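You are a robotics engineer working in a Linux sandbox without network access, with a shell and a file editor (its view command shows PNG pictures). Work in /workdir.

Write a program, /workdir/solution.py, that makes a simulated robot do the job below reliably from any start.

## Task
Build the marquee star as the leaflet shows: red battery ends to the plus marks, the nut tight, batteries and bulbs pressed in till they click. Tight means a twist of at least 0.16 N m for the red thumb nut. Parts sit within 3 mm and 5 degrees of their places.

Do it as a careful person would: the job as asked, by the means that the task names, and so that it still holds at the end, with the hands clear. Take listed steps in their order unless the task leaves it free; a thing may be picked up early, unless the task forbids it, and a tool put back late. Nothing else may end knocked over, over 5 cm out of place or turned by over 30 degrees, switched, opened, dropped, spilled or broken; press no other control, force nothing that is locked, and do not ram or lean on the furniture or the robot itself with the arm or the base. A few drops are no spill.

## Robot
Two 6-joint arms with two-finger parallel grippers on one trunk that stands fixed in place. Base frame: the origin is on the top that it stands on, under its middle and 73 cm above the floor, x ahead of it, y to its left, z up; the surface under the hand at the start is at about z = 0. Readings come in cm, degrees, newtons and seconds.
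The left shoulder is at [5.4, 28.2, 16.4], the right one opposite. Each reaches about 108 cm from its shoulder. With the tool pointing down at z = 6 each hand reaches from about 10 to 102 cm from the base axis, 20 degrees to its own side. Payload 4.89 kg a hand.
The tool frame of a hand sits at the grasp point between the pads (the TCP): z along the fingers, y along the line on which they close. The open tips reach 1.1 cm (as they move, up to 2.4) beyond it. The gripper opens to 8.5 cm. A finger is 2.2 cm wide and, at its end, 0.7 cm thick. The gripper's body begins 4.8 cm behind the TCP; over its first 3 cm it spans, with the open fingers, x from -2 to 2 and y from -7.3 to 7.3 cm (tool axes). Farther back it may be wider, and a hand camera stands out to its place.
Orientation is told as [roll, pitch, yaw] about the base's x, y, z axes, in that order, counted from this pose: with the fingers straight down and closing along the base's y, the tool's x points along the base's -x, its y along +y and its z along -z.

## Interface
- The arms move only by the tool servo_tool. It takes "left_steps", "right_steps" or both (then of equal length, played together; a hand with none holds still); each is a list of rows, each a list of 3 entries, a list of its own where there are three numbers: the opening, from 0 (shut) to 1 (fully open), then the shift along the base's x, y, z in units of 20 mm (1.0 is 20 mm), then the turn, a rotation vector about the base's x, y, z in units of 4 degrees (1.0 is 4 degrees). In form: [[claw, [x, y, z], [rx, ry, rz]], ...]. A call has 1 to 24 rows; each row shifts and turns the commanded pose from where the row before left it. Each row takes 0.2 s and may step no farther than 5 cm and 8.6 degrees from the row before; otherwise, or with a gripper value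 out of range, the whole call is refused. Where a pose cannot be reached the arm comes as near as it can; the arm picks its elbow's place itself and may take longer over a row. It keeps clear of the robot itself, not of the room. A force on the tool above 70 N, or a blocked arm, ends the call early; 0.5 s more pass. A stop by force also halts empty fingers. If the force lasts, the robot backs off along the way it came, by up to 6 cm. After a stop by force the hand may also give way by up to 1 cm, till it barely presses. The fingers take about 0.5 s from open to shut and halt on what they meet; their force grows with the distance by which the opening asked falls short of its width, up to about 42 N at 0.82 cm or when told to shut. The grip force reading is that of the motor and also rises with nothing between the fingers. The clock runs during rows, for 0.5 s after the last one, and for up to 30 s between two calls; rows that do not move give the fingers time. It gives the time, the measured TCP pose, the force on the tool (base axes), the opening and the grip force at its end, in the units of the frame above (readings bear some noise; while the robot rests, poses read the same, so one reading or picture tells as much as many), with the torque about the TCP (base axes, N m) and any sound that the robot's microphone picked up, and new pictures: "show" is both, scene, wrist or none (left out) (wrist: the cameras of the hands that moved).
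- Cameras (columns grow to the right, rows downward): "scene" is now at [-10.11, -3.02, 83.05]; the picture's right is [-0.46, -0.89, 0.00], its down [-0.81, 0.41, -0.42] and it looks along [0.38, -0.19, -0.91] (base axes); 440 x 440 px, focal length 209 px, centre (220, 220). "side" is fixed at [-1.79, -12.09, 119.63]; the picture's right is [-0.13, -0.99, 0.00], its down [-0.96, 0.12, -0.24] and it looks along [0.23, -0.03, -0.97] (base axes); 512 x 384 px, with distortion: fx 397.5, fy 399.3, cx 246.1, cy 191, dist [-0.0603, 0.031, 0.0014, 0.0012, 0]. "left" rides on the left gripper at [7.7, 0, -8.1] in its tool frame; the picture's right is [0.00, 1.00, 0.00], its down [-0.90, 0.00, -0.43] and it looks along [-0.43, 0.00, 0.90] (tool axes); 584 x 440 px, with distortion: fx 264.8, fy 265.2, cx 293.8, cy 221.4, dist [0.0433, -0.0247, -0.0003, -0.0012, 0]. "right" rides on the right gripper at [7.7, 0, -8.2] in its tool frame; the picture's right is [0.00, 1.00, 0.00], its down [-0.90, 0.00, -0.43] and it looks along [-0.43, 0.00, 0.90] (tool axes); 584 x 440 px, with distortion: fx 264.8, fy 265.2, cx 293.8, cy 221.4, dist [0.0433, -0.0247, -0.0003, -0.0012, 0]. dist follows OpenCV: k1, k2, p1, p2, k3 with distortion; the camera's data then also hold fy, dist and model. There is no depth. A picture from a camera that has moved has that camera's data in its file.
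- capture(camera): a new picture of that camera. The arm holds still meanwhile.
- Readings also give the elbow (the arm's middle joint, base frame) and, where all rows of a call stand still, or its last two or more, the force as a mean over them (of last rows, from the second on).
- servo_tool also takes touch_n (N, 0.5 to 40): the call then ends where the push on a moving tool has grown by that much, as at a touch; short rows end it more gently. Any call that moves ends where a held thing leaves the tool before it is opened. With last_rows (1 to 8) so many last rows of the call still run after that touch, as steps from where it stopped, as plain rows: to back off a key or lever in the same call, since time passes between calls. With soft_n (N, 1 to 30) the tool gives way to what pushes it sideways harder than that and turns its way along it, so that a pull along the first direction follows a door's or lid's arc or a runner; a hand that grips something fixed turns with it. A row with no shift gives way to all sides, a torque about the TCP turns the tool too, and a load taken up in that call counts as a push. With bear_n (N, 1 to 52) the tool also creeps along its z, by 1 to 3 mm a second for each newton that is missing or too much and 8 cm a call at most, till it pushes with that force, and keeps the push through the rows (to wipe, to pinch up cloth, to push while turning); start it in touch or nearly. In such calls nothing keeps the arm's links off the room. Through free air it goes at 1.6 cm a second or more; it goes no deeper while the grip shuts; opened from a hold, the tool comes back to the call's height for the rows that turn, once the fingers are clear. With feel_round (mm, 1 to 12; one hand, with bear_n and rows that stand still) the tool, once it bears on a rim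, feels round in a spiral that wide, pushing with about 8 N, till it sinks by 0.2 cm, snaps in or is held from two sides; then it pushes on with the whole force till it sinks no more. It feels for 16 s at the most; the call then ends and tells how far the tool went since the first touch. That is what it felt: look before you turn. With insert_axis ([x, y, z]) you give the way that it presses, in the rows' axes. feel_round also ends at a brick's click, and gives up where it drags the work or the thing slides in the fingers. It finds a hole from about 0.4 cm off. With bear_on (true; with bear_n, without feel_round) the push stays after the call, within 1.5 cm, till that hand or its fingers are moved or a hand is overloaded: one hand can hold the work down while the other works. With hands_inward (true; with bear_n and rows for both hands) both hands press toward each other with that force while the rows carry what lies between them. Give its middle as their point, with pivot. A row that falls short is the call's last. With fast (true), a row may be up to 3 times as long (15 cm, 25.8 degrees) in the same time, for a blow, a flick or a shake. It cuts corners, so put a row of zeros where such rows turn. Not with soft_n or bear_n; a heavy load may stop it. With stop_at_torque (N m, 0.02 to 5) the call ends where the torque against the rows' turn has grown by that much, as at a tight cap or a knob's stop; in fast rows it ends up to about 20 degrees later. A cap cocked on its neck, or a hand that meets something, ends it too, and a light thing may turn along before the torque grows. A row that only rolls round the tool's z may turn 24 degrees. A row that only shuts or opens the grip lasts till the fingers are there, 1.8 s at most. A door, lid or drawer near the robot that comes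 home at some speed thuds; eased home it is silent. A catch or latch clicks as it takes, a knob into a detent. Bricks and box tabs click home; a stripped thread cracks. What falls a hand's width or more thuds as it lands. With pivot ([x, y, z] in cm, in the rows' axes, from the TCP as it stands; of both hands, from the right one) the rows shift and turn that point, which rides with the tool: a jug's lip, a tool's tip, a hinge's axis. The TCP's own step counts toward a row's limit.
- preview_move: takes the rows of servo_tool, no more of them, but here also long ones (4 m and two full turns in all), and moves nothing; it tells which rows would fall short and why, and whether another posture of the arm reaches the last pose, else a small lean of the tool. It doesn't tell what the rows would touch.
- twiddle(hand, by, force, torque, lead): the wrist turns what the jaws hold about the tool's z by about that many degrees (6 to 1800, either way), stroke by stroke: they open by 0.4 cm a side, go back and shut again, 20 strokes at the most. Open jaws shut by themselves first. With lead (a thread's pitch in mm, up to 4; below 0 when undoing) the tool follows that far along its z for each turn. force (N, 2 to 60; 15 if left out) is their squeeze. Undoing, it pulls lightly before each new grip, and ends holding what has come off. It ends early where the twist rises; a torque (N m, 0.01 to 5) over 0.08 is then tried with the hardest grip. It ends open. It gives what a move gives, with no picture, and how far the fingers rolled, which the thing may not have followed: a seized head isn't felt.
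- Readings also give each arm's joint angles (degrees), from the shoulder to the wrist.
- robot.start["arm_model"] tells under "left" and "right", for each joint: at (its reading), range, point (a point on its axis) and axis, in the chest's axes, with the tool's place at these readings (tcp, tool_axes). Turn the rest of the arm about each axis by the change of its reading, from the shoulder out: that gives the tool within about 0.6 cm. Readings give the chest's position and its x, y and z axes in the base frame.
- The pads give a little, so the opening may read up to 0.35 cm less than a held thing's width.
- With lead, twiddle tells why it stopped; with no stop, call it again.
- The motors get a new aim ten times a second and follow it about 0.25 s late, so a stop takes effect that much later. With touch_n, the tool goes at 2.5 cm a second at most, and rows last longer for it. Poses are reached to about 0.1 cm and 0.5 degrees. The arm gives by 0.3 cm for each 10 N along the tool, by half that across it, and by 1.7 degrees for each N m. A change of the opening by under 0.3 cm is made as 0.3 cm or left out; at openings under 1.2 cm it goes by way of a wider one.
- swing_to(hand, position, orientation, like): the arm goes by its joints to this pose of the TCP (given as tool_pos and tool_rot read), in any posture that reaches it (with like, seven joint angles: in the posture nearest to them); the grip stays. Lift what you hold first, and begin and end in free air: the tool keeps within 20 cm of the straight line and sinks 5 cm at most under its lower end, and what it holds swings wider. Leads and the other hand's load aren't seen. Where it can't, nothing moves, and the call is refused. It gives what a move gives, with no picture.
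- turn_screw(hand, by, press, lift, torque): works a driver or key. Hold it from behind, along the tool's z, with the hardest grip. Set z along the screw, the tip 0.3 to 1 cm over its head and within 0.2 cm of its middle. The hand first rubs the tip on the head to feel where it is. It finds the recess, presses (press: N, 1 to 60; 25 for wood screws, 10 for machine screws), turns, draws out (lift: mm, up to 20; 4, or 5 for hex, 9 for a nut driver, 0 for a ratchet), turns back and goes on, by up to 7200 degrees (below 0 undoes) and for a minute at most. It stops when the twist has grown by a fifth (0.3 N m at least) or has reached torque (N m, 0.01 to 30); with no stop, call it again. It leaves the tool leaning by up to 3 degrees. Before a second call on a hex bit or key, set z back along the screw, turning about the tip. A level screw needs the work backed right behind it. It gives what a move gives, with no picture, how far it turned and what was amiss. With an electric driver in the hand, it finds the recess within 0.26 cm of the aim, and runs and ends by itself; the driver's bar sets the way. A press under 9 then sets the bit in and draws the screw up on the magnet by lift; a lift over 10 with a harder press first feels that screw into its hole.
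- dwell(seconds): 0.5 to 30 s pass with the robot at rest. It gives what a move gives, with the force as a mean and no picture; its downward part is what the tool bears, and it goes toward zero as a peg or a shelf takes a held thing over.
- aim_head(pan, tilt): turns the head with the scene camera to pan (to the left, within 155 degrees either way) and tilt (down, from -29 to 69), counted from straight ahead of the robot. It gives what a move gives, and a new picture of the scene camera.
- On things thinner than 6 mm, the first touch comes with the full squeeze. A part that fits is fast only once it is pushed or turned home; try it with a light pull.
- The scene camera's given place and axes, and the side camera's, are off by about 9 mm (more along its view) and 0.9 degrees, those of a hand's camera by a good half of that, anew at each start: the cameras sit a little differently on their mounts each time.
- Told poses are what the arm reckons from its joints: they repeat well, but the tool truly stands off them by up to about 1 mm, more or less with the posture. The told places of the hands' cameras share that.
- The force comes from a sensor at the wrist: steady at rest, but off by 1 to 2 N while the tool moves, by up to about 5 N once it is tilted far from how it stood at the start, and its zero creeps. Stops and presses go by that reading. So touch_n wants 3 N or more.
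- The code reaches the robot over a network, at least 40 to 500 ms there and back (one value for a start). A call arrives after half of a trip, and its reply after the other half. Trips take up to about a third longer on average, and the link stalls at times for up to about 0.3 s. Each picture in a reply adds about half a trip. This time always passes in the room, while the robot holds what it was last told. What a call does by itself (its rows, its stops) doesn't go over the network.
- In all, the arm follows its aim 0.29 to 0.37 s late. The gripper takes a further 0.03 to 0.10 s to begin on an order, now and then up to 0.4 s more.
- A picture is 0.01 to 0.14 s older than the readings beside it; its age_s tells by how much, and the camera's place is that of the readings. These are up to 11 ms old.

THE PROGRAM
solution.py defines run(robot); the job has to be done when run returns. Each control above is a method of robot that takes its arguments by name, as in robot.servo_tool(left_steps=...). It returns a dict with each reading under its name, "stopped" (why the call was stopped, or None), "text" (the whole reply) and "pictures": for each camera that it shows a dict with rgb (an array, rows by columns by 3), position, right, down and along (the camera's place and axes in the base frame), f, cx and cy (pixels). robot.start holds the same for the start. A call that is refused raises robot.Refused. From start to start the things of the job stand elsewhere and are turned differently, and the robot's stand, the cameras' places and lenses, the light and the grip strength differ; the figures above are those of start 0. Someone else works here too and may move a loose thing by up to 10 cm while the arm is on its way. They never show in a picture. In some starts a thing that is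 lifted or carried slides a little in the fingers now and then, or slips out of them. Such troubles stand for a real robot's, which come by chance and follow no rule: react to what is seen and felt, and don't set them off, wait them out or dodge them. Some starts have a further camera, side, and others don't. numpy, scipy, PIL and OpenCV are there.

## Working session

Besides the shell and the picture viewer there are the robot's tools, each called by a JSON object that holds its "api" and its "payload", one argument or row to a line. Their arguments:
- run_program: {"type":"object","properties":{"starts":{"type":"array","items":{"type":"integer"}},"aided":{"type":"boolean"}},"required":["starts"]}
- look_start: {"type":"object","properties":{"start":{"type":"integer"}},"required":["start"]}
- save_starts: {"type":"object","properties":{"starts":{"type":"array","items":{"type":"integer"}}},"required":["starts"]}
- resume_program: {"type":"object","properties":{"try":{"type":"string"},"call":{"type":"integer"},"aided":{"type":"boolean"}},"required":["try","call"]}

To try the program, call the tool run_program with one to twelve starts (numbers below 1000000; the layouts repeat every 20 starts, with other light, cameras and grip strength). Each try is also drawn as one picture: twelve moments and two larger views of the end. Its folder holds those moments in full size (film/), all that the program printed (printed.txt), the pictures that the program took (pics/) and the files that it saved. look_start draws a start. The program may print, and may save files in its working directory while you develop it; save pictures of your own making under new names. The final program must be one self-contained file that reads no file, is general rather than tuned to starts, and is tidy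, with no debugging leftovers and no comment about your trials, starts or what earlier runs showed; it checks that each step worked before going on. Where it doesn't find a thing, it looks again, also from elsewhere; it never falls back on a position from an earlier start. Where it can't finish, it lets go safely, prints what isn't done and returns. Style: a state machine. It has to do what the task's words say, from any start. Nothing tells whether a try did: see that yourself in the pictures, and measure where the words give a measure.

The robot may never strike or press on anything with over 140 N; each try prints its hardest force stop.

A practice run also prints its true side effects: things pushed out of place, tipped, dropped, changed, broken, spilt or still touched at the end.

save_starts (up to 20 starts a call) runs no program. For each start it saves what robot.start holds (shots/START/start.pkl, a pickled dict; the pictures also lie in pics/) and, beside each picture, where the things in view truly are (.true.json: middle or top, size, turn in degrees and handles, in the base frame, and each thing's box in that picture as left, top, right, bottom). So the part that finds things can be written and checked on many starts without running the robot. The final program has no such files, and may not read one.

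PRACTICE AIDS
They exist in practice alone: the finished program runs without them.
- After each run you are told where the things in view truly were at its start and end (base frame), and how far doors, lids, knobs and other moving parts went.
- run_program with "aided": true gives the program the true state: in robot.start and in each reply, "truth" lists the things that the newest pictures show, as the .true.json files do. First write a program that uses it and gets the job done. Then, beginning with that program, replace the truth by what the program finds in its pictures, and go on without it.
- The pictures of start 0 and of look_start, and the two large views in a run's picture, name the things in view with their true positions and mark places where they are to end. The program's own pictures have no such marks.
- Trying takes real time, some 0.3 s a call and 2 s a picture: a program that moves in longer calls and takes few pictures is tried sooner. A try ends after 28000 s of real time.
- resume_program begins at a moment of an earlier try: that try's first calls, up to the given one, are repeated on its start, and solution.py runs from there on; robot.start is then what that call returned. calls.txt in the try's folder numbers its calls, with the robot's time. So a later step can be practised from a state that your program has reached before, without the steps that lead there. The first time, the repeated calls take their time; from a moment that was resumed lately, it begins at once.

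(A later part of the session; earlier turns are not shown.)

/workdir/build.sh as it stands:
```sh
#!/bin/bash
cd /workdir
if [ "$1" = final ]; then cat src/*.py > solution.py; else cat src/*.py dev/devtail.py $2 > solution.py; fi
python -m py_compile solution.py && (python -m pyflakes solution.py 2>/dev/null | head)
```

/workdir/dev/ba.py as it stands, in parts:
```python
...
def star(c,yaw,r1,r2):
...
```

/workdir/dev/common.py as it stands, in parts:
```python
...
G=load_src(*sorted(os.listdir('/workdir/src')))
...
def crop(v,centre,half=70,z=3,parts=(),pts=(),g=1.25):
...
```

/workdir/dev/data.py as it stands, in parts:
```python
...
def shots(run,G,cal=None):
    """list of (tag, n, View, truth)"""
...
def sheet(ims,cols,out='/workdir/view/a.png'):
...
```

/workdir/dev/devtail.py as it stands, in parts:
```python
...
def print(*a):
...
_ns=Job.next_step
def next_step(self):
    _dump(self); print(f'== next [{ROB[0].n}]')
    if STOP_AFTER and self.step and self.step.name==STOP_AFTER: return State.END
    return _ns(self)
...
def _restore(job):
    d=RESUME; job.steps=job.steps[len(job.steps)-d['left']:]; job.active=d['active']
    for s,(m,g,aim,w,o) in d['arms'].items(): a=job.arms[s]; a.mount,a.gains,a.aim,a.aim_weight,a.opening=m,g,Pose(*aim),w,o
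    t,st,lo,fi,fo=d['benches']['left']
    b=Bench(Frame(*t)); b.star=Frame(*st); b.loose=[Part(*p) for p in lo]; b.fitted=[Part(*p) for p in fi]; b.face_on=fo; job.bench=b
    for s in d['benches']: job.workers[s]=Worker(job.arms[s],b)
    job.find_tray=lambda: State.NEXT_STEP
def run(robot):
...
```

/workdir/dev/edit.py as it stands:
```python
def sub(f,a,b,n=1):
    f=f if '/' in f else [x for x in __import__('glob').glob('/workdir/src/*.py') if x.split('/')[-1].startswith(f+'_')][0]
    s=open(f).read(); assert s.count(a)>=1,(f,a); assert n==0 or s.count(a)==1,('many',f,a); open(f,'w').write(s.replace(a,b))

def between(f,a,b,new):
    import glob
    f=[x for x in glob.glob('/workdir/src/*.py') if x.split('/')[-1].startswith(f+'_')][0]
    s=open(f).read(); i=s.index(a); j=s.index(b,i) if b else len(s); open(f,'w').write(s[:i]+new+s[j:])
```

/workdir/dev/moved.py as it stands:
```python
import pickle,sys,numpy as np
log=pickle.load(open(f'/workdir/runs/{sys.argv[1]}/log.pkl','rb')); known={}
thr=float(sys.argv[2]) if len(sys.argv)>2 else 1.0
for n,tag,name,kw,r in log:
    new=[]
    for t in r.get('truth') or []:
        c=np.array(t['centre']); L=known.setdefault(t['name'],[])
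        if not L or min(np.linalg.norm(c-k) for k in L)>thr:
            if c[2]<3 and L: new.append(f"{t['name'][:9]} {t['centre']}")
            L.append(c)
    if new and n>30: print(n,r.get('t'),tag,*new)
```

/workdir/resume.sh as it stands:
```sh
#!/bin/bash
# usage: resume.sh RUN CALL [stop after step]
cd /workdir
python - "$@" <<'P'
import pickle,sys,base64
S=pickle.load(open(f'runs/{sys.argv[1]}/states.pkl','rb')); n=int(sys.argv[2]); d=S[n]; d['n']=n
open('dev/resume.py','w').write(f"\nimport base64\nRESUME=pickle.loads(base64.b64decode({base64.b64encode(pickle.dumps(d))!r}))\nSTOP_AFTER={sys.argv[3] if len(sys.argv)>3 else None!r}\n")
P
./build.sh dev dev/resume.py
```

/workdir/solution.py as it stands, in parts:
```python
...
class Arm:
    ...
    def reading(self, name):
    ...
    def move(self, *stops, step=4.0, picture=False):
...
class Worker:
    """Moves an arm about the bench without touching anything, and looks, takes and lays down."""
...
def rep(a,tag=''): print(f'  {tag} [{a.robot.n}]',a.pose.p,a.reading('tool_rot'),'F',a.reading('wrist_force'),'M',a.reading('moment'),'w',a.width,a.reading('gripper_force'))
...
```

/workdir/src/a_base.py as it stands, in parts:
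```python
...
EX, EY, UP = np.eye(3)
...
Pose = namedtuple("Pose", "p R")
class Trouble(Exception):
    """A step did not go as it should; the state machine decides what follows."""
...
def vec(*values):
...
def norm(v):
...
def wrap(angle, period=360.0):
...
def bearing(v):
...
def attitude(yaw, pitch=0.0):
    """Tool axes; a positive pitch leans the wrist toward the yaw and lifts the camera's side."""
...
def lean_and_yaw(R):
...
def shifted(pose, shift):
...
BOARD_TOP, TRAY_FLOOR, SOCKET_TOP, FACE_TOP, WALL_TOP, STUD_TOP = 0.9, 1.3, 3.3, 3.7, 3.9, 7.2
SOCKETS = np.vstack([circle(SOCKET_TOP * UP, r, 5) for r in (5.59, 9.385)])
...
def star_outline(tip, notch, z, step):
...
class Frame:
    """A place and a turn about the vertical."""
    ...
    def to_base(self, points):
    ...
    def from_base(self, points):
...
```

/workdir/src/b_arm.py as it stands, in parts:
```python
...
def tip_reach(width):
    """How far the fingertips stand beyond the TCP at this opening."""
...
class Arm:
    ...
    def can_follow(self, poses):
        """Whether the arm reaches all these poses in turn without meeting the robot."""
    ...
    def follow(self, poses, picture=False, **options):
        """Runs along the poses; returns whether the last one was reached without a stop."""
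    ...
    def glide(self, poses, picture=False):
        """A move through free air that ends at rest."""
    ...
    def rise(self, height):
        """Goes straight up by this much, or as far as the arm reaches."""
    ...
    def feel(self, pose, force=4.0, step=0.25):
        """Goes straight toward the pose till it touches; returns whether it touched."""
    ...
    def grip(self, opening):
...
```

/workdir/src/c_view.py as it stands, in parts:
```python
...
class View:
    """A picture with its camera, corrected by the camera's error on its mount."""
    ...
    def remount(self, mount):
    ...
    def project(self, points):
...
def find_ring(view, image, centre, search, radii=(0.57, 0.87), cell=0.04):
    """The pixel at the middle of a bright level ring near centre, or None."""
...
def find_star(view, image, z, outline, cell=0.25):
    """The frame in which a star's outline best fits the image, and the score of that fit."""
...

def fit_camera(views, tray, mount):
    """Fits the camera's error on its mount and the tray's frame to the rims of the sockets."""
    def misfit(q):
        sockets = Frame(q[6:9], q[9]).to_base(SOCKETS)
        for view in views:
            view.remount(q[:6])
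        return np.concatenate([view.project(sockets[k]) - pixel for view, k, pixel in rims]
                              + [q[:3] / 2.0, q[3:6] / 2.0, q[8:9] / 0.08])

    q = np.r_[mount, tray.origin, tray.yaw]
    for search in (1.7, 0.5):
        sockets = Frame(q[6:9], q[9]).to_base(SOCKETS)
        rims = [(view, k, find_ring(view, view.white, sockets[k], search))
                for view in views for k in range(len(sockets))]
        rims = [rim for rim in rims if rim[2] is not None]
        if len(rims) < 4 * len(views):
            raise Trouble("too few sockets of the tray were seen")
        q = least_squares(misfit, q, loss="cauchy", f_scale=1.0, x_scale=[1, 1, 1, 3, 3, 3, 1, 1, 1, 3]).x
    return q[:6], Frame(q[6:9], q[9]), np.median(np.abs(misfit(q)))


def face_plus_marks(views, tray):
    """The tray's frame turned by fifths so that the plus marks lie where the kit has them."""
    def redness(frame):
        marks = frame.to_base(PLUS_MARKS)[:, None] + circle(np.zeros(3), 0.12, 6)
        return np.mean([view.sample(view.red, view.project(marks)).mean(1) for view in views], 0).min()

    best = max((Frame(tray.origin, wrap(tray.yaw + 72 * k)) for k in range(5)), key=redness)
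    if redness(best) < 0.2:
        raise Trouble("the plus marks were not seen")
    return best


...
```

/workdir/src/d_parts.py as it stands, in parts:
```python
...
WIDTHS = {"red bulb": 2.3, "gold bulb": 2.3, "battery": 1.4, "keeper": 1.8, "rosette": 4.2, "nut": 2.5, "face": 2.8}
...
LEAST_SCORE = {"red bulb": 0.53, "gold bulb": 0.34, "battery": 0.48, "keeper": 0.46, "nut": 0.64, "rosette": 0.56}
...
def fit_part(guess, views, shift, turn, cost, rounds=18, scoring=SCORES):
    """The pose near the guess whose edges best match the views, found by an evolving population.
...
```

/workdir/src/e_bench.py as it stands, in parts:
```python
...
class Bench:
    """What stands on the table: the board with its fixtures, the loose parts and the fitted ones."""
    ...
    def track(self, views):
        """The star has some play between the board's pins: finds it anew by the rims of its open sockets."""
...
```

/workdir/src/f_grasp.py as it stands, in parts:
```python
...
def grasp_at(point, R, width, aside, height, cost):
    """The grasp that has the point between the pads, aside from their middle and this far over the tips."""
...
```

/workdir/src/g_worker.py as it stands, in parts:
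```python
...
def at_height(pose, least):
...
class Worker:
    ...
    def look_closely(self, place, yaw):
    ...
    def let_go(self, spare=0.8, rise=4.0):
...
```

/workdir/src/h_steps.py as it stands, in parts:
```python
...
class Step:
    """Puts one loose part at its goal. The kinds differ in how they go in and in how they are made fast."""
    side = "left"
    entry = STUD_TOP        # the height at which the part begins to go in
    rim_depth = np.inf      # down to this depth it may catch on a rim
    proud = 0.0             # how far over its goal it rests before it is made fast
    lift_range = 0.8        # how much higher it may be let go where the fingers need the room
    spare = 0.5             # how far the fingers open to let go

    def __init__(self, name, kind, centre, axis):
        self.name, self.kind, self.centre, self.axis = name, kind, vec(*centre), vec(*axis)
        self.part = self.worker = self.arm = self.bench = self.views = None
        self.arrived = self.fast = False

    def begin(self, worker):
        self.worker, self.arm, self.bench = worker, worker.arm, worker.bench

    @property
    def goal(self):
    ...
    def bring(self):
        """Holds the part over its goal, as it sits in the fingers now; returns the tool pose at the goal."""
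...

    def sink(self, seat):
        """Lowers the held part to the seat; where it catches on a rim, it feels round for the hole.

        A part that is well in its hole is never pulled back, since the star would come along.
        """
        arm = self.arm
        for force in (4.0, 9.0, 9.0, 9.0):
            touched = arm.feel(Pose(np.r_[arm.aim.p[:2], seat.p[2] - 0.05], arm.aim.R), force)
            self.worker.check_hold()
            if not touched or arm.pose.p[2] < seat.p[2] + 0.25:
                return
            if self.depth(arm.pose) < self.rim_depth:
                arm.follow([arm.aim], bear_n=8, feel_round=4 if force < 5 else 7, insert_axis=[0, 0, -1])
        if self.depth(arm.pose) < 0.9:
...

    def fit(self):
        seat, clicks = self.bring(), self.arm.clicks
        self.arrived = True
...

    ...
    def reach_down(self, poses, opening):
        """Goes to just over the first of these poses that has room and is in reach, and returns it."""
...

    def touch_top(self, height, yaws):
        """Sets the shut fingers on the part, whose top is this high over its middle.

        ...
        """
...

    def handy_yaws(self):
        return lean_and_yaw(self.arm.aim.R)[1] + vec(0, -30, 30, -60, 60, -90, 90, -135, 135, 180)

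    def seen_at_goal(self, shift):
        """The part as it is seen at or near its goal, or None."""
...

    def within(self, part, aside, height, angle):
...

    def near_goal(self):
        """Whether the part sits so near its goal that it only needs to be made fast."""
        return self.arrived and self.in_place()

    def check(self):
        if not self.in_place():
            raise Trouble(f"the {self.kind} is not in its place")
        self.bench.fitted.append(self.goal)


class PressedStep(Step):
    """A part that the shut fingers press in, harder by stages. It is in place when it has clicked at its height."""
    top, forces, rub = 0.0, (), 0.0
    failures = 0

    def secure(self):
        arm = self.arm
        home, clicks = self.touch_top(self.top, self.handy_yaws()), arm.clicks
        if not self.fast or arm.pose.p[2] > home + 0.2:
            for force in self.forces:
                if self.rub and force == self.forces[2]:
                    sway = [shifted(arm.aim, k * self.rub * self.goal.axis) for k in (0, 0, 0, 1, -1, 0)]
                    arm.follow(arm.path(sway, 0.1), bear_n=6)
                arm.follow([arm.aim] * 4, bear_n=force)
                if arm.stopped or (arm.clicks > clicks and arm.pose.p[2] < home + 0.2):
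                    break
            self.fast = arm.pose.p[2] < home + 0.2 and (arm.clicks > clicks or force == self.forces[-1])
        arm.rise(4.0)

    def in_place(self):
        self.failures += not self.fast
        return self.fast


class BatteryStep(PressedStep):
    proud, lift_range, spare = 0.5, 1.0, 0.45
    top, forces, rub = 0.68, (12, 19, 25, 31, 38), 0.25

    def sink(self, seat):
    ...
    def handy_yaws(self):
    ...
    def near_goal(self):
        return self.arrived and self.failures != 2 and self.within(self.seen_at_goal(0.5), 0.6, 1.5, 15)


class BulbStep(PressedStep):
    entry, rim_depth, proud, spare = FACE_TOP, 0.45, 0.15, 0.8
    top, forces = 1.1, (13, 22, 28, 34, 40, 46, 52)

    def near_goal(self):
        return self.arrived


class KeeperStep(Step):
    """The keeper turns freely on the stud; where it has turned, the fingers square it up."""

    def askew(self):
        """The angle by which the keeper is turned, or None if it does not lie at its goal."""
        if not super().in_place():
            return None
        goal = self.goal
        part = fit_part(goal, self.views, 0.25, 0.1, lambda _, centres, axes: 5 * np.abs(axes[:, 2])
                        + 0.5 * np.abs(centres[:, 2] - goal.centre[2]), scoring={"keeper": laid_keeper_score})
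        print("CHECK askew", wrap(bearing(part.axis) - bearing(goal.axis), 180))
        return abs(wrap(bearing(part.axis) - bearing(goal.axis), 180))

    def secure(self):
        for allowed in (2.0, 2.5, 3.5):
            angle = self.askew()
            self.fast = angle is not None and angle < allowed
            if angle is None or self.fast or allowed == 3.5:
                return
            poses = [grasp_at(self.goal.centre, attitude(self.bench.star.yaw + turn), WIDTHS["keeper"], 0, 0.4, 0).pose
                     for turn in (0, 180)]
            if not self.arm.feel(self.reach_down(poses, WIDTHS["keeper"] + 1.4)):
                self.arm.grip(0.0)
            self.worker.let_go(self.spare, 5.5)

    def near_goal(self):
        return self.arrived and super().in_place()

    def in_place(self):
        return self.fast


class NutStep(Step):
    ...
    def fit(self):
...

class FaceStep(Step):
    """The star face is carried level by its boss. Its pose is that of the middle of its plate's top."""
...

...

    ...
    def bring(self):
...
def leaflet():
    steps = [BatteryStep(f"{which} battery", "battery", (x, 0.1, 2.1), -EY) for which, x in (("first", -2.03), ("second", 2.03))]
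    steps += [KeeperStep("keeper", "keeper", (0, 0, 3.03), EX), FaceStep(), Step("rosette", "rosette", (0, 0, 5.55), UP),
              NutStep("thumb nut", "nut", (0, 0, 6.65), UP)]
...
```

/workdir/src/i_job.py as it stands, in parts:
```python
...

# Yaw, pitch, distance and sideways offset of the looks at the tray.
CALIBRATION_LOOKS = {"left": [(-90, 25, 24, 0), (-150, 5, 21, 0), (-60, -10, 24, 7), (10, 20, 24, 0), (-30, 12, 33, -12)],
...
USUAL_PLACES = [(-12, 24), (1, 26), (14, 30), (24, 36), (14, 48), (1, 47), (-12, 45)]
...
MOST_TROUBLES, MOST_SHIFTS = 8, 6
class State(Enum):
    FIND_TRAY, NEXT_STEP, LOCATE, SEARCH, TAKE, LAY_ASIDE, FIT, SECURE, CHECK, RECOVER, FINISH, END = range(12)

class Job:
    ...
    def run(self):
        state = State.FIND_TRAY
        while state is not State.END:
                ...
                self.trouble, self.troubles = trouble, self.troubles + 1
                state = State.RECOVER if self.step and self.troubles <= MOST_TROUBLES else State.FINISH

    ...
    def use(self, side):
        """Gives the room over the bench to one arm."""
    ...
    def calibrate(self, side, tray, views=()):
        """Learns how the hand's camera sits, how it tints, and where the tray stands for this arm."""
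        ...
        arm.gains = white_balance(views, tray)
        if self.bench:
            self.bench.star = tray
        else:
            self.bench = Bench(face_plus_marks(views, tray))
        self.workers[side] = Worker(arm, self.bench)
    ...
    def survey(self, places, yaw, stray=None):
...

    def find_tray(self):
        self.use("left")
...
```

View /workdir/view/a.png

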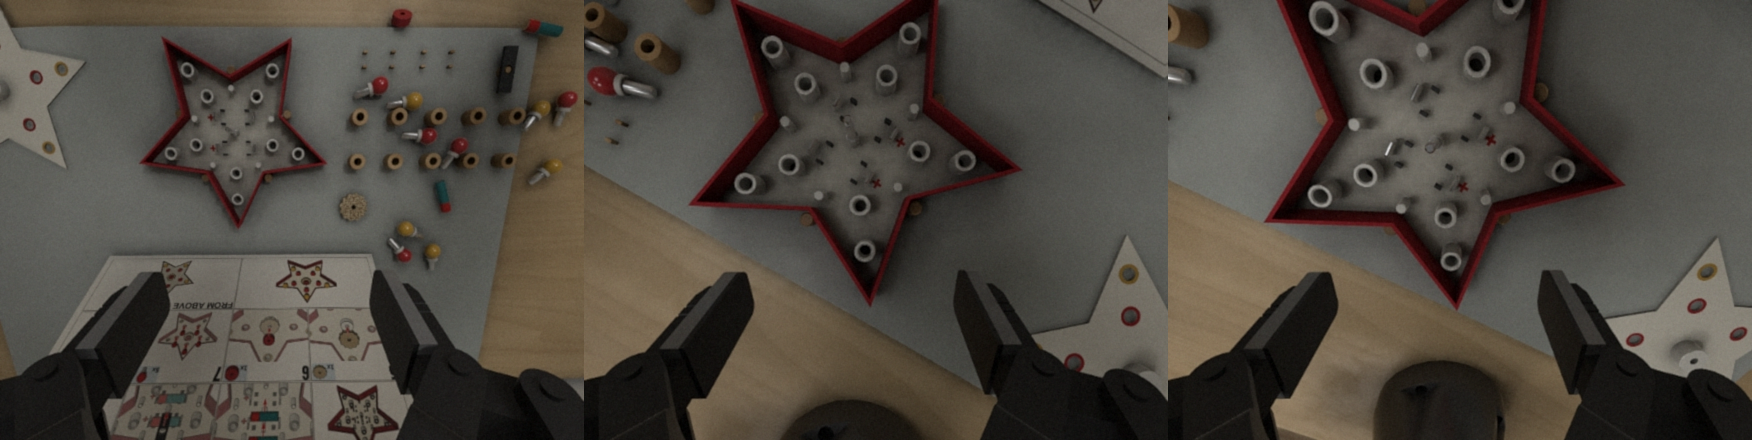

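```bash
cd /workdir; cat dev/data.py | head -50; cat > dev/t28.py <<'E'
from common import *
import json
from PIL import Image
def load(run,n):
    d=json.load(open(f'/workdir/runs/{run}/pics/{n}_left.json')); d['rgb']=np.array(Image.open(f'/workdir/runs/{run}/pics/{n}_left.png').convert('RGB'))
    return View(d,np.zeros(6),np.ones(3),None,8.5)
V=[load('018_start58',n) for n in('005','016','018')]
tray,score=find_star(V[0],V[0].red,WALL_TOP,star_outline(13.3,6.35,0,0.1)); print(tray,score)
m=np.zeros(6)
for k in (1,2,3):
    S=tray.to_base(SOCKETS)
    for v in V[:k]:
        print([None if (p:=find_ring(v,v.white,s,1.7)) is None else tuple((p-v.project(s)).round().astype(int).tolist()) for s in S])
    if k>1:
        try: m,tray,e=fit_camera(V[:k],tray,m); print(m,tray,e)
        except Trouble as t: print(t)
E
python dev/t28.py
```

```text
import pickle, json, glob, os, sys, cv2, numpy as np
def load_src(*names):
    g={}
    exec(''.join(open(f'/workdir/src/{n}').read() for n in names),g)
    return g
def shots(run,G,cal=None):
    """list of (tag, n, View, truth)"""
    d=f'/workdir/runs/{run}'
    log=pickle.load(open(d+'/log.pkl','rb'))
    cal=cal or pickle.load(open(d+'/cal.pkl','rb'))
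    out=[]
    files={}
    for f in sorted(glob.glob(d+'/pics/*.json')):
        j=json.load(open(f))
        if 'position' in j: files.setdefault((f[:-5].split('_')[-1],)+tuple(np.round(j['position'],1)),[]).append(f[:-5]+'.png')
    for n,tag,name,kw,r in log:
        for c,p in r['pictures'].items():
            if c not in cal: continue
            cands=[(np.linalg.norm(np.array(k[1:])-p['position']),abs(int(os.path.basename(f)[:3])-n),f) for k,fs in files.items() if k[0]==c for f in fs]
            f=min(cands,key=lambda t:(t[0]>0.12,t[1]))[2]
            p=dict(p); p['rgb']=cv2.imread(f)[:,:,::-1].copy()
            pose=G['Pose'](np.array(r[c+'_tool_pos']),G['Rotation'].from_euler('xyz',r[c+'_tool_rot'],degrees=True).as_matrix()@G['FINGERS_DOWN'])
            v=G['View'](p,cal[c][0],cal[c][1],pose,r[c+'_grip_width']); v.tag=tag; v.n=n; v.truth=r.get('truth'); v.side=c; v.file=f
            out.append(v)
    return out,cal
def sheet(ims,cols,out='/workdir/view/a.png'):
    ims=[i if i.ndim==3 else cv2.cvtColor(i,cv2.COLOR_GRAY2BGR) for i in ims]
    h=max(i.shape[0] for i in ims); w=max(i.shape[1] for i in ims)
    ims=[cv2.copyMakeBorder(i,0,h-i.shape[0],0,w-i.shape[1],0) for i in ims]
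    while len(ims)%cols: ims.append(np.zeros_like(ims[0]))
    cv2.imwrite(out,np.vstack([np.hstack(ims[i:i+cols]) for i in range(0,len(ims),cols)]))
def bgr(rgb,g=1.25): return np.ascontiguousarray(np.clip(rgb[:,:,::-1]*g,0,255).astype('u1'))
RUNS=['009_start%d'%i for i in (0,1,2,3,5,6,7,8,11,13,15,18)]
Frame(origin=array([ 32.74, -28.24,   0.  ]), yaw=np.float64(0.0)) 0.9072055
[(-1, 0), (0, -1), (0, -1), (-1, -1), (-1, -1), (-1, 0), (0, 0), (0, -2), (-2, -2), (-2, -1)]
[(-1, 0), (0, -1), (0, -1), (-1, -1), (-1, -1), (-1, 0), (0, 0), (0, -2), (-2, -2), (-2, -1)]
[None, None, None, None, (21, -8), None, (3, 16), None, None, None]
[-0.   -0.08  0.35 -0.29  0.37  0.09] Frame(origin=array([ 32.87, -27.99,   0.  ]), yaw=np.float64(0.05197741139534613)) 0.054385982790122966
[(0, 0), (0, 0), (0, 0), (0, 0), (0, 0), (0, 0), (0, 0), (0, 0), (0, 0), (0, 0)]
[None, None, None, None, (23, -3), None, (8, 22), None, None, None]
[None, None, None, None, (26, -6), None, (11, 28), None, None, None]
too few sockets of the tray were seen
```

```bash
cd /workdir; cat > dev/t29.py <<'E'
from common import *
V,_=shots('018_start51',G)
vs=[v for v in V if 40<=v.n<=83 and v.tag.split(':')[1] in('recover','locate')]
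ims=[crop(v,vec(31.1,-21.9,2.5),55,4,g=1.5) for v in vs[:4]]
sheet(ims,4)
for v in vs[:4]: print(v.n,[(t['centre'],t['yaw'],t.get('tilt'),t.get('foot_top_z')) for t in v.truth if 'teal' in t['name']])
E
python dev/t29.py; for r in runs/017_* runs/018_*; do echo -n "${r#runs/} "; awk '/battery:secure/{f=1} /battery:check/{f=0; printf "| "} f&&/touch_n/{printf "z%s ", $7} f&&/bear_n/{printf "%s ", $4} f&&/snap|click/{printf "C "}' $r/log.txt | tr -d '}]'; echo; done
```

```text
61 [([19.9, 2.7, 1.6], 64.0, 11, [0.8, 2.4]), ([31.2, -21.9, 2.6], -92.0, 16, [1.3, 3.9])]
62 [([19.9, 2.7, 1.6], 64.0, 11, [0.8, 2.4]), ([31.2, -21.9, 2.6], -92.0, 16, [1.3, 3.9])]
82 [([19.9, 2.6, 1.6], 64.0, 11, [0.8, 2.4]), ([31.2, -21.9, 2.6], -92.0, 16, [1.3, 3.9])]
83 [([19.9, 2.6, 1.6], 64.0, 11, [0.8, 2.4]), ([31.2, -21.9, 2.6], -92.0, 16, [1.3, 3.9])]
017_start21 z5.88 12 C | z5.87 12 C | 
017_start22 z5.86 12 C | z5.82 12 C | 
017_start23 z5.72 12 C | z5.75 12 19 6 C 25 | 
017_start24 z5.82 12 C | z5.77 12 19 C | 
017_start26 z5.54 12 C | z5.73 12 C | 
017_start27 z5.75 12 C | z5.71 12 C | 
017_start28 z5.73 12 C | z5.87 12 19 C | 
017_start30 z5.66 12 C | z5.72 12 C | 
017_start31 z5.84 12 C | z5.71 12 C | 
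017_start32 z5.65 12 C | z5.7 12 C | 
017_start33 z5.75 12 C | z5.72 12 C | 
017_start34 z5.77 12 19 C | z5.73 12 C | 
018_start41 z5.64 12 C | z5.71 12 C | 
018_start44 z5.73 12 C | z5.82 12 C | 
018_start46 z5.66 12 C | z5.65 12 C | 
018_start50 z5.68 12 C | z5.64 12 C | 
018_start51 z5.89 12 19 6 25 31 38 | z5.84 12 19 6 25 31 38 | z5.73 12 C | z5.76 12 C | 
018_start52 z5.8 12 C | z5.71 12 C | 
018_start53 z5.67 12 C | z5.82 12 C | 
018_start54 z5.73 12 C | z5.8 12 C | 
018_start55 z5.68 12 C | z5.72 12 C | 
018_start56 z5.58 12 C | z5.69 12 19 C | 
018_start57 z5.71 12 C | z5.74 12 C | 
018_start58 
```

View /workdir/view/a.png

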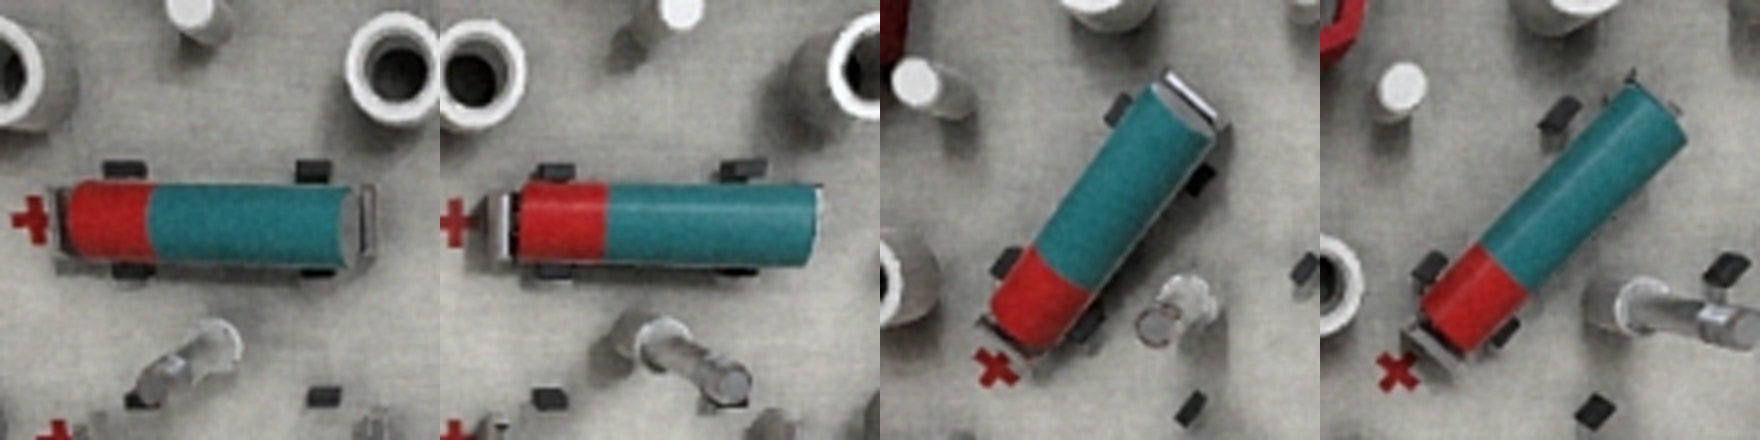

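```bash
cd /workdir; cat > dev/e.py <<'E'
from edit import *
between('h','    def touch_top','    def handy_yaws','''    def touch_top(self):
        """Sets the fingertips on the part. Returns how far it stands over its goal, or None if it is not there."""
        place = self.goal.centre + (self.top + tip_reach(self.straddle)) * UP
        pose = self.reach_down([Pose(place, attitude(yaw)) for yaw in self.handy_yaws()], self.straddle)
        touched = self.arm.feel(shifted(pose, -0.75 * UP))
        print("CHECK top", self.name, touched, self.proud_by())
        return self.proud_by() if touched and self.proud_by() > -0.45 else None

    def proud_by(self):
        """How far the fingertips are over the top of a part that is home."""
        return self.arm.pose.p[2] - tip_reach(self.straddle) - self.top - self.goal.centre[2]

''')
sub('h','''    spare = 0.5             # how far the fingers open to let go
''','''    spare = 0.5             # how far the fingers open to let go
    top = 0.0               # the height of its top over its middle
    straddle = 0.0          # the opening with which the fingertips are set on its top
''')
between('h','    def seen_at_goal','    def check(self):','''    def seen_near_goal(self, aside, height, angle):
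        """Looks at the goal. Returns the views if the part lies there within these limits, else None."""
        goal = self.goal
        views = self.worker.look_closely(goal.centre, lean_and_yaw(self.arm.aim.R)[1])
        self.bench.track(views)
        part = fit_part(goal, views, 0.4, 0.08, lambda *pose: 0)
        print("CHECK", self.name, self.bench.star.from_base(part.centre), part.axis, part.score)
        offset, turn = part.centre - goal.centre, wrap(bearing(part.axis) - bearing(goal.axis))
        near = norm(offset[:2]) < aside and abs(offset[2]) < height and abs(turn) < angle
        return views if near and part.score > 0.5 * LEAST_SCORE[self.kind] else None

    def in_place(self):
        return self.fast

    def near_goal(self):
        """Whether the part sits so near its goal that it only needs to be made fast."""
        return self.arrived

''')
sub('h','self.part = self.worker = self.arm = self.bench = self.views = None','self.part = self.worker = self.arm = self.bench = None')
between('h','class PressedStep','    def sink(self, seat):\n        self.arm.feel(seat, 3.0)','''class PressedStep(Step):
    """A part that the shut fingers press in, harder by stages. It is in place when it has clicked at its height."""
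    forces, rub = (), 0.0
    failures = 0

    def secure(self):
        arm, clicks = self.arm, self.arm.clicks
        if self.touch_top() is None:
            self.arrived = False
            raise Trouble(f"the fingers found no {self.kind} in its place")
        if not self.fast or self.proud_by() > 0.2:
            for force in self.forces:
                if self.rub and force == self.forces[2]:
                    sway = [shifted(arm.aim, k * self.rub * self.goal.axis) for k in (0, 0, 0, 1, -1, 0)]
                    arm.follow(arm.path(sway, 0.1), bear_n=6)
                arm.follow([arm.aim] * 4, bear_n=force)
                if arm.stopped or (arm.clicks > clicks and self.proud_by() < 0.2):
                    break
            self.fast = self.proud_by() < 0.2 and (arm.clicks > clicks or force == self.forces[-1])
            self.failures += not self.fast
        arm.rise(4.0)


class BatteryStep(PressedStep):
    proud, lift_range, spare, top = 0.5, 1.0, 0.45, 0.68
    forces, rub = (12, 19, 25, 31, 38), 0.25

''')
sub('h','self.within(self.seen_at_goal(0.5), 0.6, 1.5, 15)','self.seen_near_goal(0.6, 1.5, 15)')
between('h','class BulbStep','    def fit(self):\n        seat = self.bring()','''class BulbStep(PressedStep):
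    entry, rim_depth, proud, spare, top = FACE_TOP, 0.45, 0.15, 0.8, 1.1
    forces = (13, 22, 28, 34, 40, 46, 52)


class KeeperStep(Step):
    """The keeper turns freely on the stud; where it has turned, the fingers square it up."""

    def askew(self):
        """The angle by which the keeper is turned, or None if it does not lie at its goal."""
        def off_level(_, centres, axes):
            return 5 * np.abs(axes[:, 2]) + 0.5 * np.abs(centres[:, 2] - self.goal.centre[2])

        views = self.seen_near_goal(0.5, 0.7, 25)
        if not views:
            return None
        part = fit_part(self.goal, views, 0.25, 0.1, off_level, scoring={"keeper": laid_keeper_score})
        print("CHECK askew", wrap(bearing(part.axis) - bearing(self.goal.axis), 180))
        return abs(wrap(bearing(part.axis) - bearing(self.goal.axis), 180))

    def square_up(self):
        poses = [grasp_at(self.goal.centre, attitude(self.bench.star.yaw + turn), WIDTHS["keeper"], 0, 0.4, 0).pose
                 for turn in (0, 180)]
        if not self.arm.feel(self.reach_down(poses, WIDTHS["keeper"] + 1.4)):
            self.arm.grip(0.0)
        self.worker.let_go(self.spare, 5.5)

    def secure(self):
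        angle = self.askew()
        for _ in range(2):
            if angle is not None and angle > 2.0:
                self.square_up()
                angle = self.askew()
        self.arrived = angle is not None
        self.fast = self.arrived and angle < 3.5


class DiscStep(Step):
    """A disc on the stud. The fingertips, astride the stud, feel whether it is all the way down."""
    top, straddle = 0.4, 1.3

    def in_place(self):
        height = self.touch_top()
        self.arm.rise(4.0)
        self.arrived = height is not None
        return self.arrived and height < 0.3


class RosetteStep(DiscStep):
    def near_goal(self):
        return self.arrived and self.in_place()


class NutStep(DiscStep):
    proud, lift_range, top = 0.6, 0.2, 0.55
    TORQUE, PITCH = 0.22, 1.0

''')
between('h','''    def near_goal(self):
        return self.arrived and self.within(self.seen_at_goal(0.5), 0.5, 1.4, 180)''','class FaceStep','''    def near_goal(self):
        if self.arrived:
            self.in_place()
        return self.arrived

    def in_place(self):
        self.fast = super().in_place() and self.fast
        return self.fast


''')
sub('h','Step("rosette", "rosette"','RosetteStep("rosette", "rosette"')
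sub('h','''    def check(self):
        if not self.in_place():
            raise Trouble("the star face does not lie in the tray")
        self.bench.star = Frame(self.face.p - FACE_TOP * UP, bearing(self.face.R[:, 0]))''','''    def near_goal(self):
        return self.arrived and self.in_place()

    def check(self):
        if not self.in_place():
            raise Trouble("the star face does not lie in the tray")
        self.bench.star = Frame(np.r_[self.face.p[:2], self.bench.tray.origin[2]], bearing(self.face.R[:, 0]))''')
between('c','def fit_camera','    q = np.r_[mount','''def find_tray(view):
    """The tray's rough frame by its red wall, or None."""
    tray, score = find_star(view, view.red, WALL_TOP, star_outline(13.3, 6.35, 0, 0.1))
    print("FIND TRAY", tray, score)
    return tray if score > 0.5 else None


def fit_camera(views, tray, mount):
    """Fits the camera's error on its mount and the tray's frame to the rims of the sockets."""
    def misfit(q):
        sockets = Frame(q[6:9], q[9]).to_base(SOCKETS)
        for view in views:
            view.remount(q[:6])
        return np.concatenate([view.project(sockets[k]) - pixel for view, k, pixel in rims]
                              + [q[:3] / 2.0, q[3:6] / 2.0, q[8:9] / 0.08])

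    def rough(view):
        seen = find_tray(view) or tray
        return Frame(seen.origin, tray.yaw + wrap(seen.yaw - tray.yaw, 72))

''')
between('c','    q = np.r_[mount','def face_plus_marks','''    q, frames = np.r_[mount, tray.origin, tray.yaw], [rough(view) for view in views]
    for search in (1.5, 0.5):
        rims = [(view, k, find_ring(view, view.white, frame.to_base(socket), search))
                for view, frame in zip(views, frames) for k, socket in enumerate(SOCKETS)]
        rims = [rim for rim in rims if rim[2] is not None]
        if len(rims) < 4 * len(views):
            raise Trouble("too few sockets of the tray were seen")
        q = least_squares(misfit, q, loss="soft_l1" if search > 1 else "cauchy", x_scale=[1, 1, 1, 3, 3, 3, 1, 1, 1, 3]).x
        error, frames = np.median(np.abs(misfit(q))), [Frame(q[6:9], q[9])] * len(views)
    return q[:6], frames[0], error


''')
between('i','    def find_tray(self):','    def next_step','''    def start(self):
        """Looks for the tray from the next viewpoint, calibrates on it and surveys the loose parts."""
        self.use("left")
        arm = self.arms["left"]
        path = arm.path([at_height(arm.aim, 30), Pose(vec(*VIEWPOINTS[self.troubles % len(VIEWPOINTS)]), attitude(0, 12))])
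        if not arm.can_follow(path):
            raise Trouble("the viewpoint is out of reach")
        arm.glide(path, picture=True)
        view = arm.view()
        tray = find_tray(view)
        if tray is None:
            raise Trouble("the tray was not seen")
        self.calibrate("left", tray, [view])
        self.survey(USUAL_PLACES, -20)
        return State.NEXT_STEP

''')
sub('i','FIND_TRAY, NEXT','START, NEXT')
sub('i','state = State.FIND_TRAY','state = State.START')
sub('i','''                state = State.RECOVER if self.step and self.troubles <= MOST_TROUBLES else State.FINISH''','''                state = State.FINISH if self.troubles > MOST_TROUBLES else State.RECOVER if self.step else State.START''')
sub('i','# Yaw, pitch, distance','''# Places for the hand from which to look for the tray.
VIEWPOINTS = [(42, -20, 33), (40, -32, 33), (40, -6, 33), (32, -20, 36)]
# Yaw, pitch, distance''')
sub('/workdir/dev/devtail.py','job.find_tray=lambda','job.start=lambda')
E
python dev/e.py && ./build.sh; cat > dev/t28.py <<'E'
from common import *
import json
from PIL import Image
def load(run,n):
    d=json.load(open(f'/workdir/runs/{run}/pics/{n}_left.json')); d['rgb']=np.array(Image.open(f'/workdir/runs/{run}/pics/{n}_left.png').convert('RGB'))
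    return View(d,np.zeros(6),np.ones(3),None,8.5)
S=[]
G['print']=lambda *a:S.append(a[2])
V=[load('018_start58',n) for n in('005','016','018')]
def cal(V,tray):
    m=np.zeros(6)
    for v in V: v.remount(m)
    for k in range(2,len(V)+1): m,tray,e=fit_camera(V[:k],tray,m)
    return m,tray,e
print(cal(V,find_tray(V[0])),np.round(S,2))
for run in sorted(glob.glob('runs/018_*'))[:-1]:
    V,c=shots(run[5:],G)
    for side in('left','right'):
        vs=[v for v in V if v.side==side][:6 if side=='left' else 5]; S.clear()
        vs[0].remount(np.zeros(6))
        m,t,e=cal(vs,find_tray(vs[0]) if side=='left' else Frame(*c['tray'])); print(run[5:],side,m-c[side][0],t.origin,round(e,2),np.round(S[-len(vs):],2))
E
python dev/t28.py
```

```text
(array([ 0.8 ,  0.29,  0.5 , -0.11,  0.72,  0.49]), Frame(origin=array([ 33.11, -26.86,  -0.05]), yaw=np.float64(-0.1967351097148372)), np.float64(0.1067333228367886)) [0.91 0.91 0.87 0.94 0.87 0.85]
018_start41 left [ 0.  0. -0.  0. -0.  0.] [ 33.3  -22.    -0.02] 0.11 [0.95 0.87 0.88 0.83 0.93 0.87]
018_start41 right [ 0.  0. -0.  0. -0. -0.] [ 32.99 -22.    -0.01] 0.11 [0.9  0.87 0.82 0.89 0.89]
018_start44 left [-0. -0. -0. -0.  0. -0.] [ 33.27 -21.95   0.02] 0.09 [0.92 0.91 0.87 0.84 0.93 0.9 ]
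018_start44 right [-0. -0. -0. -0.  0. -0.] [ 33.02 -22.01  -0.02] 0.12 [0.91 0.88 0.8  0.9  0.87]
018_start46 left [-0.   -0.    0.   -0.   -0.    0.04] [ 33.15 -32.11  -0.01] 0.1 [0.9  0.88 0.87 0.83 0.92 0.61]
018_start46 right [-0.  0. -0.  0.  0. -0.] [ 32.98 -31.86  -0.02] 0.09 [0.88 0.87 0.79 0.88 0.86]
018_start50 left [ 0.  0. -0.  0. -0.  0.] [ 33.3  -22.05  -0.04] 0.09 [0.94 0.91 0.88 0.84 0.93 0.9 ]
018_start50 right [-0.  0. -0.  0.  0.  0.] [ 33.25 -21.71   0.  ] 0.08 [0.91 0.85 0.81 0.9  0.87]
018_start51 left [-0.  0. -0.  0.  0.  0.] [ 33.08 -22.09   0.02] 0.13 [0.94 0.92 0.91 0.85 0.96 0.9 ]
018_start51 right [ 0.  0. -0.  0. -0. -0.] [ 33.23 -22.21  -0.04] 0.11 [0.91 0.85 0.8  0.89 0.88]
018_start52 left [ 0.  0. -0. -0. -0.  0.] [ 33.2  -21.9   -0.02] 0.06 [0.95 0.88 0.86 0.83 0.93 0.82]
018_start52 right [-0. -0. -0. -0.  0. -0.] [ 33.   -22.07  -0.02] 0.11 [0.9  0.84 0.81 0.88 0.89]
018_start53 left [-0.  0. -0.  0.  0. -0.] [ 33.2  -22.08  -0.01] 0.09 [0.93 0.93 0.93 0.87 0.95 0.9 ]
018_start53 right [-0. -0. -0. -0.  0.  0.] [ 33.36 -22.03   0.01] 0.13 [0.91 0.86 0.81 0.89 0.86]
018_start54 left [ 0.  0. -0.  0. -0.  0.] [ 33.19 -22.04  -0.01] 0.07 [0.94 0.88 0.87 0.83 0.93 0.89]
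018_start54 right [-0.  0. -0. -0.  0.  0.] [ 33.21 -21.87  -0.05] 0.1 [0.91 0.86 0.82 0.9  0.88]
018_start55 left [ 0. -0. -0. -0. -0. -0.] [ 33.13 -21.95   0.03] 0.13 [0.94 0.92 0.9  0.86 0.95 0.91]
018_start55 right [-0.  0. -0.  0. -0. -0.] [ 33.32 -21.94  -0.02] 0.08 [0.91 0.87 0.82 0.9  0.88]
018_start56 left [ 0.02 -0.06  0.02 -0.15 -0.1   0.2 ] [ 33.08 -31.97  -0.07] 0.08 [0.94 0.91 0.91 0.85 0.96 0.66]
018_start56 right [ 0.  0. -0.  0.  0.  0.] [ 33.17 -32.07  -0.05] 0.1 [0.91 0.89 0.83 0.9  0.79]
018_start57 left [ 0.  0. -0.  0. -0.  0.] [ 33.29 -21.97   0.01] 0.09 [0.94 0.91 0.92 0.85 0.94 0.89]
018_start57 right [-0.  0. -0.  0.  0.  0.] [ 32.87 -22.01   0.03] 0.09 [0.9  0.85 0.81 0.9  0.86]
```

```bash
cd /workdir; cat > dev/e.py <<'E'
from edit import *
sub('i','''        if self.bench:
            self.bench.star = tray
        else:
            self.bench = Bench(face_plus_marks(views, tray))''','''        if side == "left":
            self.bench = Bench(face_plus_marks(views, tray))
        self.bench.star = self.bench.tray if side == "left" else tray''')
E
python dev/e.py; ./build.sh; for r in runs/018_start{41,44,46,50,51,52,53,54,55,56,57}; do echo "${r#runs/} aside $(grep -c ':lay_aside' $r/log.txt) search $(grep -c ':search' $r/log.txt) feel $(grep -c feel_round $r/log.txt) askew $(grep askew $r/log.txt | awk '{printf "%.1f ",$3}') maxpress $(grep -o "bear_n': [0-9]*" $r/log.txt | awk '{print $2}' | sort -n | tail -1) peg: $(grep -A5 'keeper:take' $r/log.txt | grep -c 'stopped') $(grep probe $r/log.txt | grep -o 'M \[.*\]' | tr '\n' ' ')"; done; grep -A7 "== keeper:take" runs/018_start4[146]/log.txt | cut -c1-150 | grep "\[" | head -20; python dev/moved.py 018 2>&1 | tail -30
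```

```text
018_start41 aside 5 search 0 feel 2 askew 0.8  maxpress 28 peg: 1 M [ 0.12  0.   -0.03] M [ 0.03 -0.08 -0.12] 
018_start44 aside 3 search 0 feel 4 askew 0.4  maxpress 34 peg: 1 M [0.03 0.14 0.02] M [-0.17 -0.05 -0.02] 
018_start46 aside 5 search 0 feel 6 askew 1.8  maxpress 34 peg: 1 M [-0.1  -0.14  0.04] M [-0.07 -0.13  0.01] 
018_start50 aside 6 search 0 feel 3 askew 0.9  maxpress 34 peg: 1 M [ 0.1  -0.29 -0.05] M [-0.08  0.03 -0.05] 
018_start51 aside 7 search 1 feel 4 askew -0.2  maxpress 38 peg: 1 M [-0.04  0.01 -0.01] M [-0.06  0.09 -0.02] 
018_start52 aside 7 search 1 feel 4 askew -0.1  maxpress 40 peg: 1 M [ 0.01 -0.12  0.01] M [-0.06 -0.11 -0.06] 
018_start53 aside 0 search 8 feel 4 askew 0.0  maxpress 12 peg: 1 M [ 0.03 -0.05 -0.02] M [-0.09  0.05  0.07] 
018_start54 aside 5 search 0 feel 3 askew -0.3  maxpress 34 peg: 1 M [ 0.03 -0.19 -0.04] M [-0.03  0.23 -0.1 ] 
018_start55 aside 0 search 8 feel 4 askew 0.1  maxpress 12 peg: 1 
018_start56 aside 3 search 0 feel 3 askew 0.5  maxpress 34 peg: 1 M [ 0.08 -0.17 -0.04] M [-0.08 -0.14 -0.01] 
018_start57 aside 7 search 0 feel 2 askew 0.0  maxpress 34 peg: 1 M [ 0.19 -0.02  0.01] M [0.06 0.06 0.  ] 
runs/018_start41/log.txt:== keeper:take [123 215.1]
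runs/018_start41/log.txt-    [127 223.5] {'touch_n': 4.0} [25.37, 15.52, 3.85] F [-0.2, -0.7, -1.1] w 2.49 
runs/018_start41/log.txt-    [128 224.8] servo_t [25.36, 15.52, 3.84] F [0.4, -0.7, -0.8] w 1.81 
runs/018_start41/log.txt-    [130 227.6] {'touch_n': 4.0} [25.36, 15.52, 3.84] F [0.3, -0.1, -0.9] w 1.81 stopped in row 4 (left hand): touch
runs/018_start41/log.txt-    [132 230.1] servo_t [25.36, 15.52, 3.84] F [0.1, -0.5, -0.8] w 2.49 
runs/018_start41/log.txt-    [133 231.4] servo_t [25.36, 15.52, 3.84] F [0.1, -0.4, -0.7] w 1.81 
runs/018_start41/log.txt-    [135 234.1] {'touch_n': 4.0} [25.36, 15.52, 3.84] F [-0.4, -0.1, -0.8] w 1.81 stopped in row 3 (left hand): touch
runs/018_start41/log.txt-    [137 236.6] servo_t [25.36, 15.52, 3.84] F [0.2, -0.5, -1.2] w 2.49 
runs/018_start44/log.txt:== keeper:take [76 157.7]
runs/018_start44/log.txt-    [80 165.0] {'touch_n': 4.0} [25.26, 15.54, 3.87] F [-0.2, 0.9, 1.0] w 3.28 
runs/018_start44/log.txt-    [81 166.1] servo_t [25.26, 15.51, 3.88] F [-0.3, -1.0, 0.9] w 1.81 
runs/018_start44/log.txt-    [83 168.6] {'touch_n': 4.0} [25.26, 15.51, 3.88] F [-0.3, 0.8, 0.6] w 1.81 stopped in row 4 (left hand): touch
runs/018_start44/log.txt-    [85 170.8] servo_t [25.26, 15.51, 3.88] F [-0.4, 0.5, 0.6] w 3.16 
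runs/018_start44/log.txt-    [86 172.0] servo_t [25.27, 15.51, 3.88] F [-0.3, 1.1, 1.0] w 1.81 
runs/018_start44/log.txt-    [88 174.4] {'touch_n': 4.0} [25.27, 15.51, 3.88] F [-0.6, 1.1, 0.7] w 1.81 stopped in row 4 (left hand): touch
runs/018_start44/log.txt-    [90 176.6] servo_t [25.27, 15.51, 3.88] F [-0.4, 0.9, 0.5] w 3.16 
runs/018_start46/log.txt:== keeper:take [90 173.8]
runs/018_start46/log.txt-    [94 182.5] {'touch_n': 4.0} [25.22, 5.36, 3.86] F [-0.3, 0.3, 0.3] w 3.27 
runs/018_start46/log.txt-    [95 183.8] servo_t [25.2, 5.46, 3.87] F [-0.9, 3.1, 1.0] w 1.8 
runs/018_start46/log.txt-    [97 186.5] {'touch_n': 4.0} [25.2, 5.47, 3.87] F [-0.7, 0.7, 0.2] w 1.8 stopped in row 3 (left hand): touch
Traceback (most recent call last):
  File "/workdir/dev/moved.py", line 2, in <module>
    log=pickle.load(open(f'/workdir/runs/{sys.argv[1]}/log.pkl','rb')); known={}
                    ~~~~^^^^^^^^^^^^^^^^^^^^^^^^^^^^^^^^^^^^^^^^^^^^^
FileNotFoundError: [Errno 2] No such file or directory: '/workdir/runs/018/log.pkl'
```

View /workdir/runs/018_start50/film.png

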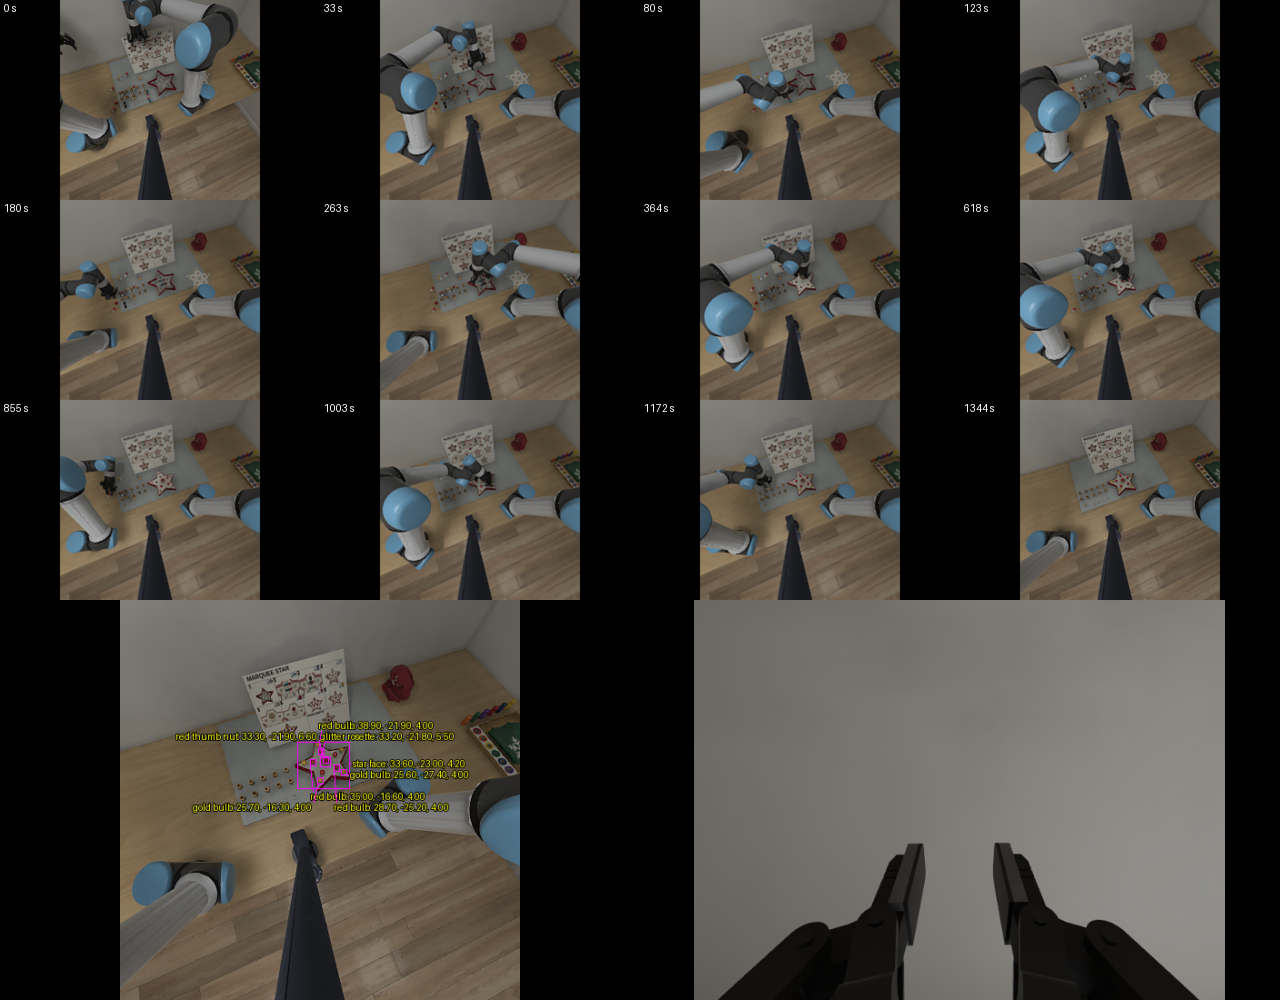

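```bash
cd /workdir; grep -B1 "== keeper:locate" runs/018_start53/log.txt; cat > dev/probe.py <<'E'

def _ease(self):
    arm=self.arm; free=arm.pose.p; arm.grip(0.0); arm.move(shifted(arm.aim, arm.pose.p-free)); rep(arm,'gripped')
    for k in range(26):
        arm.follow([shifted(arm.aim,0.1*UP)]*3); _say(k,arm.pose.p,arm.reading('wrist_force'),arm.reading('moment'),arm.reply['text'].partition('heard:')[2][:40])
    raise SystemError('stop')
Worker.ease_off=_ease
E
n=$(grep -B1 "== keeper:locate" runs/018_start53/log.txt | head -1 | grep -o '[0-9]*'); ./resume.sh 018_start53 $n; cat dev/probe.py >> solution.py; echo $n
```

```text
== next [73]
== keeper:locate [73 153.2]
73
```

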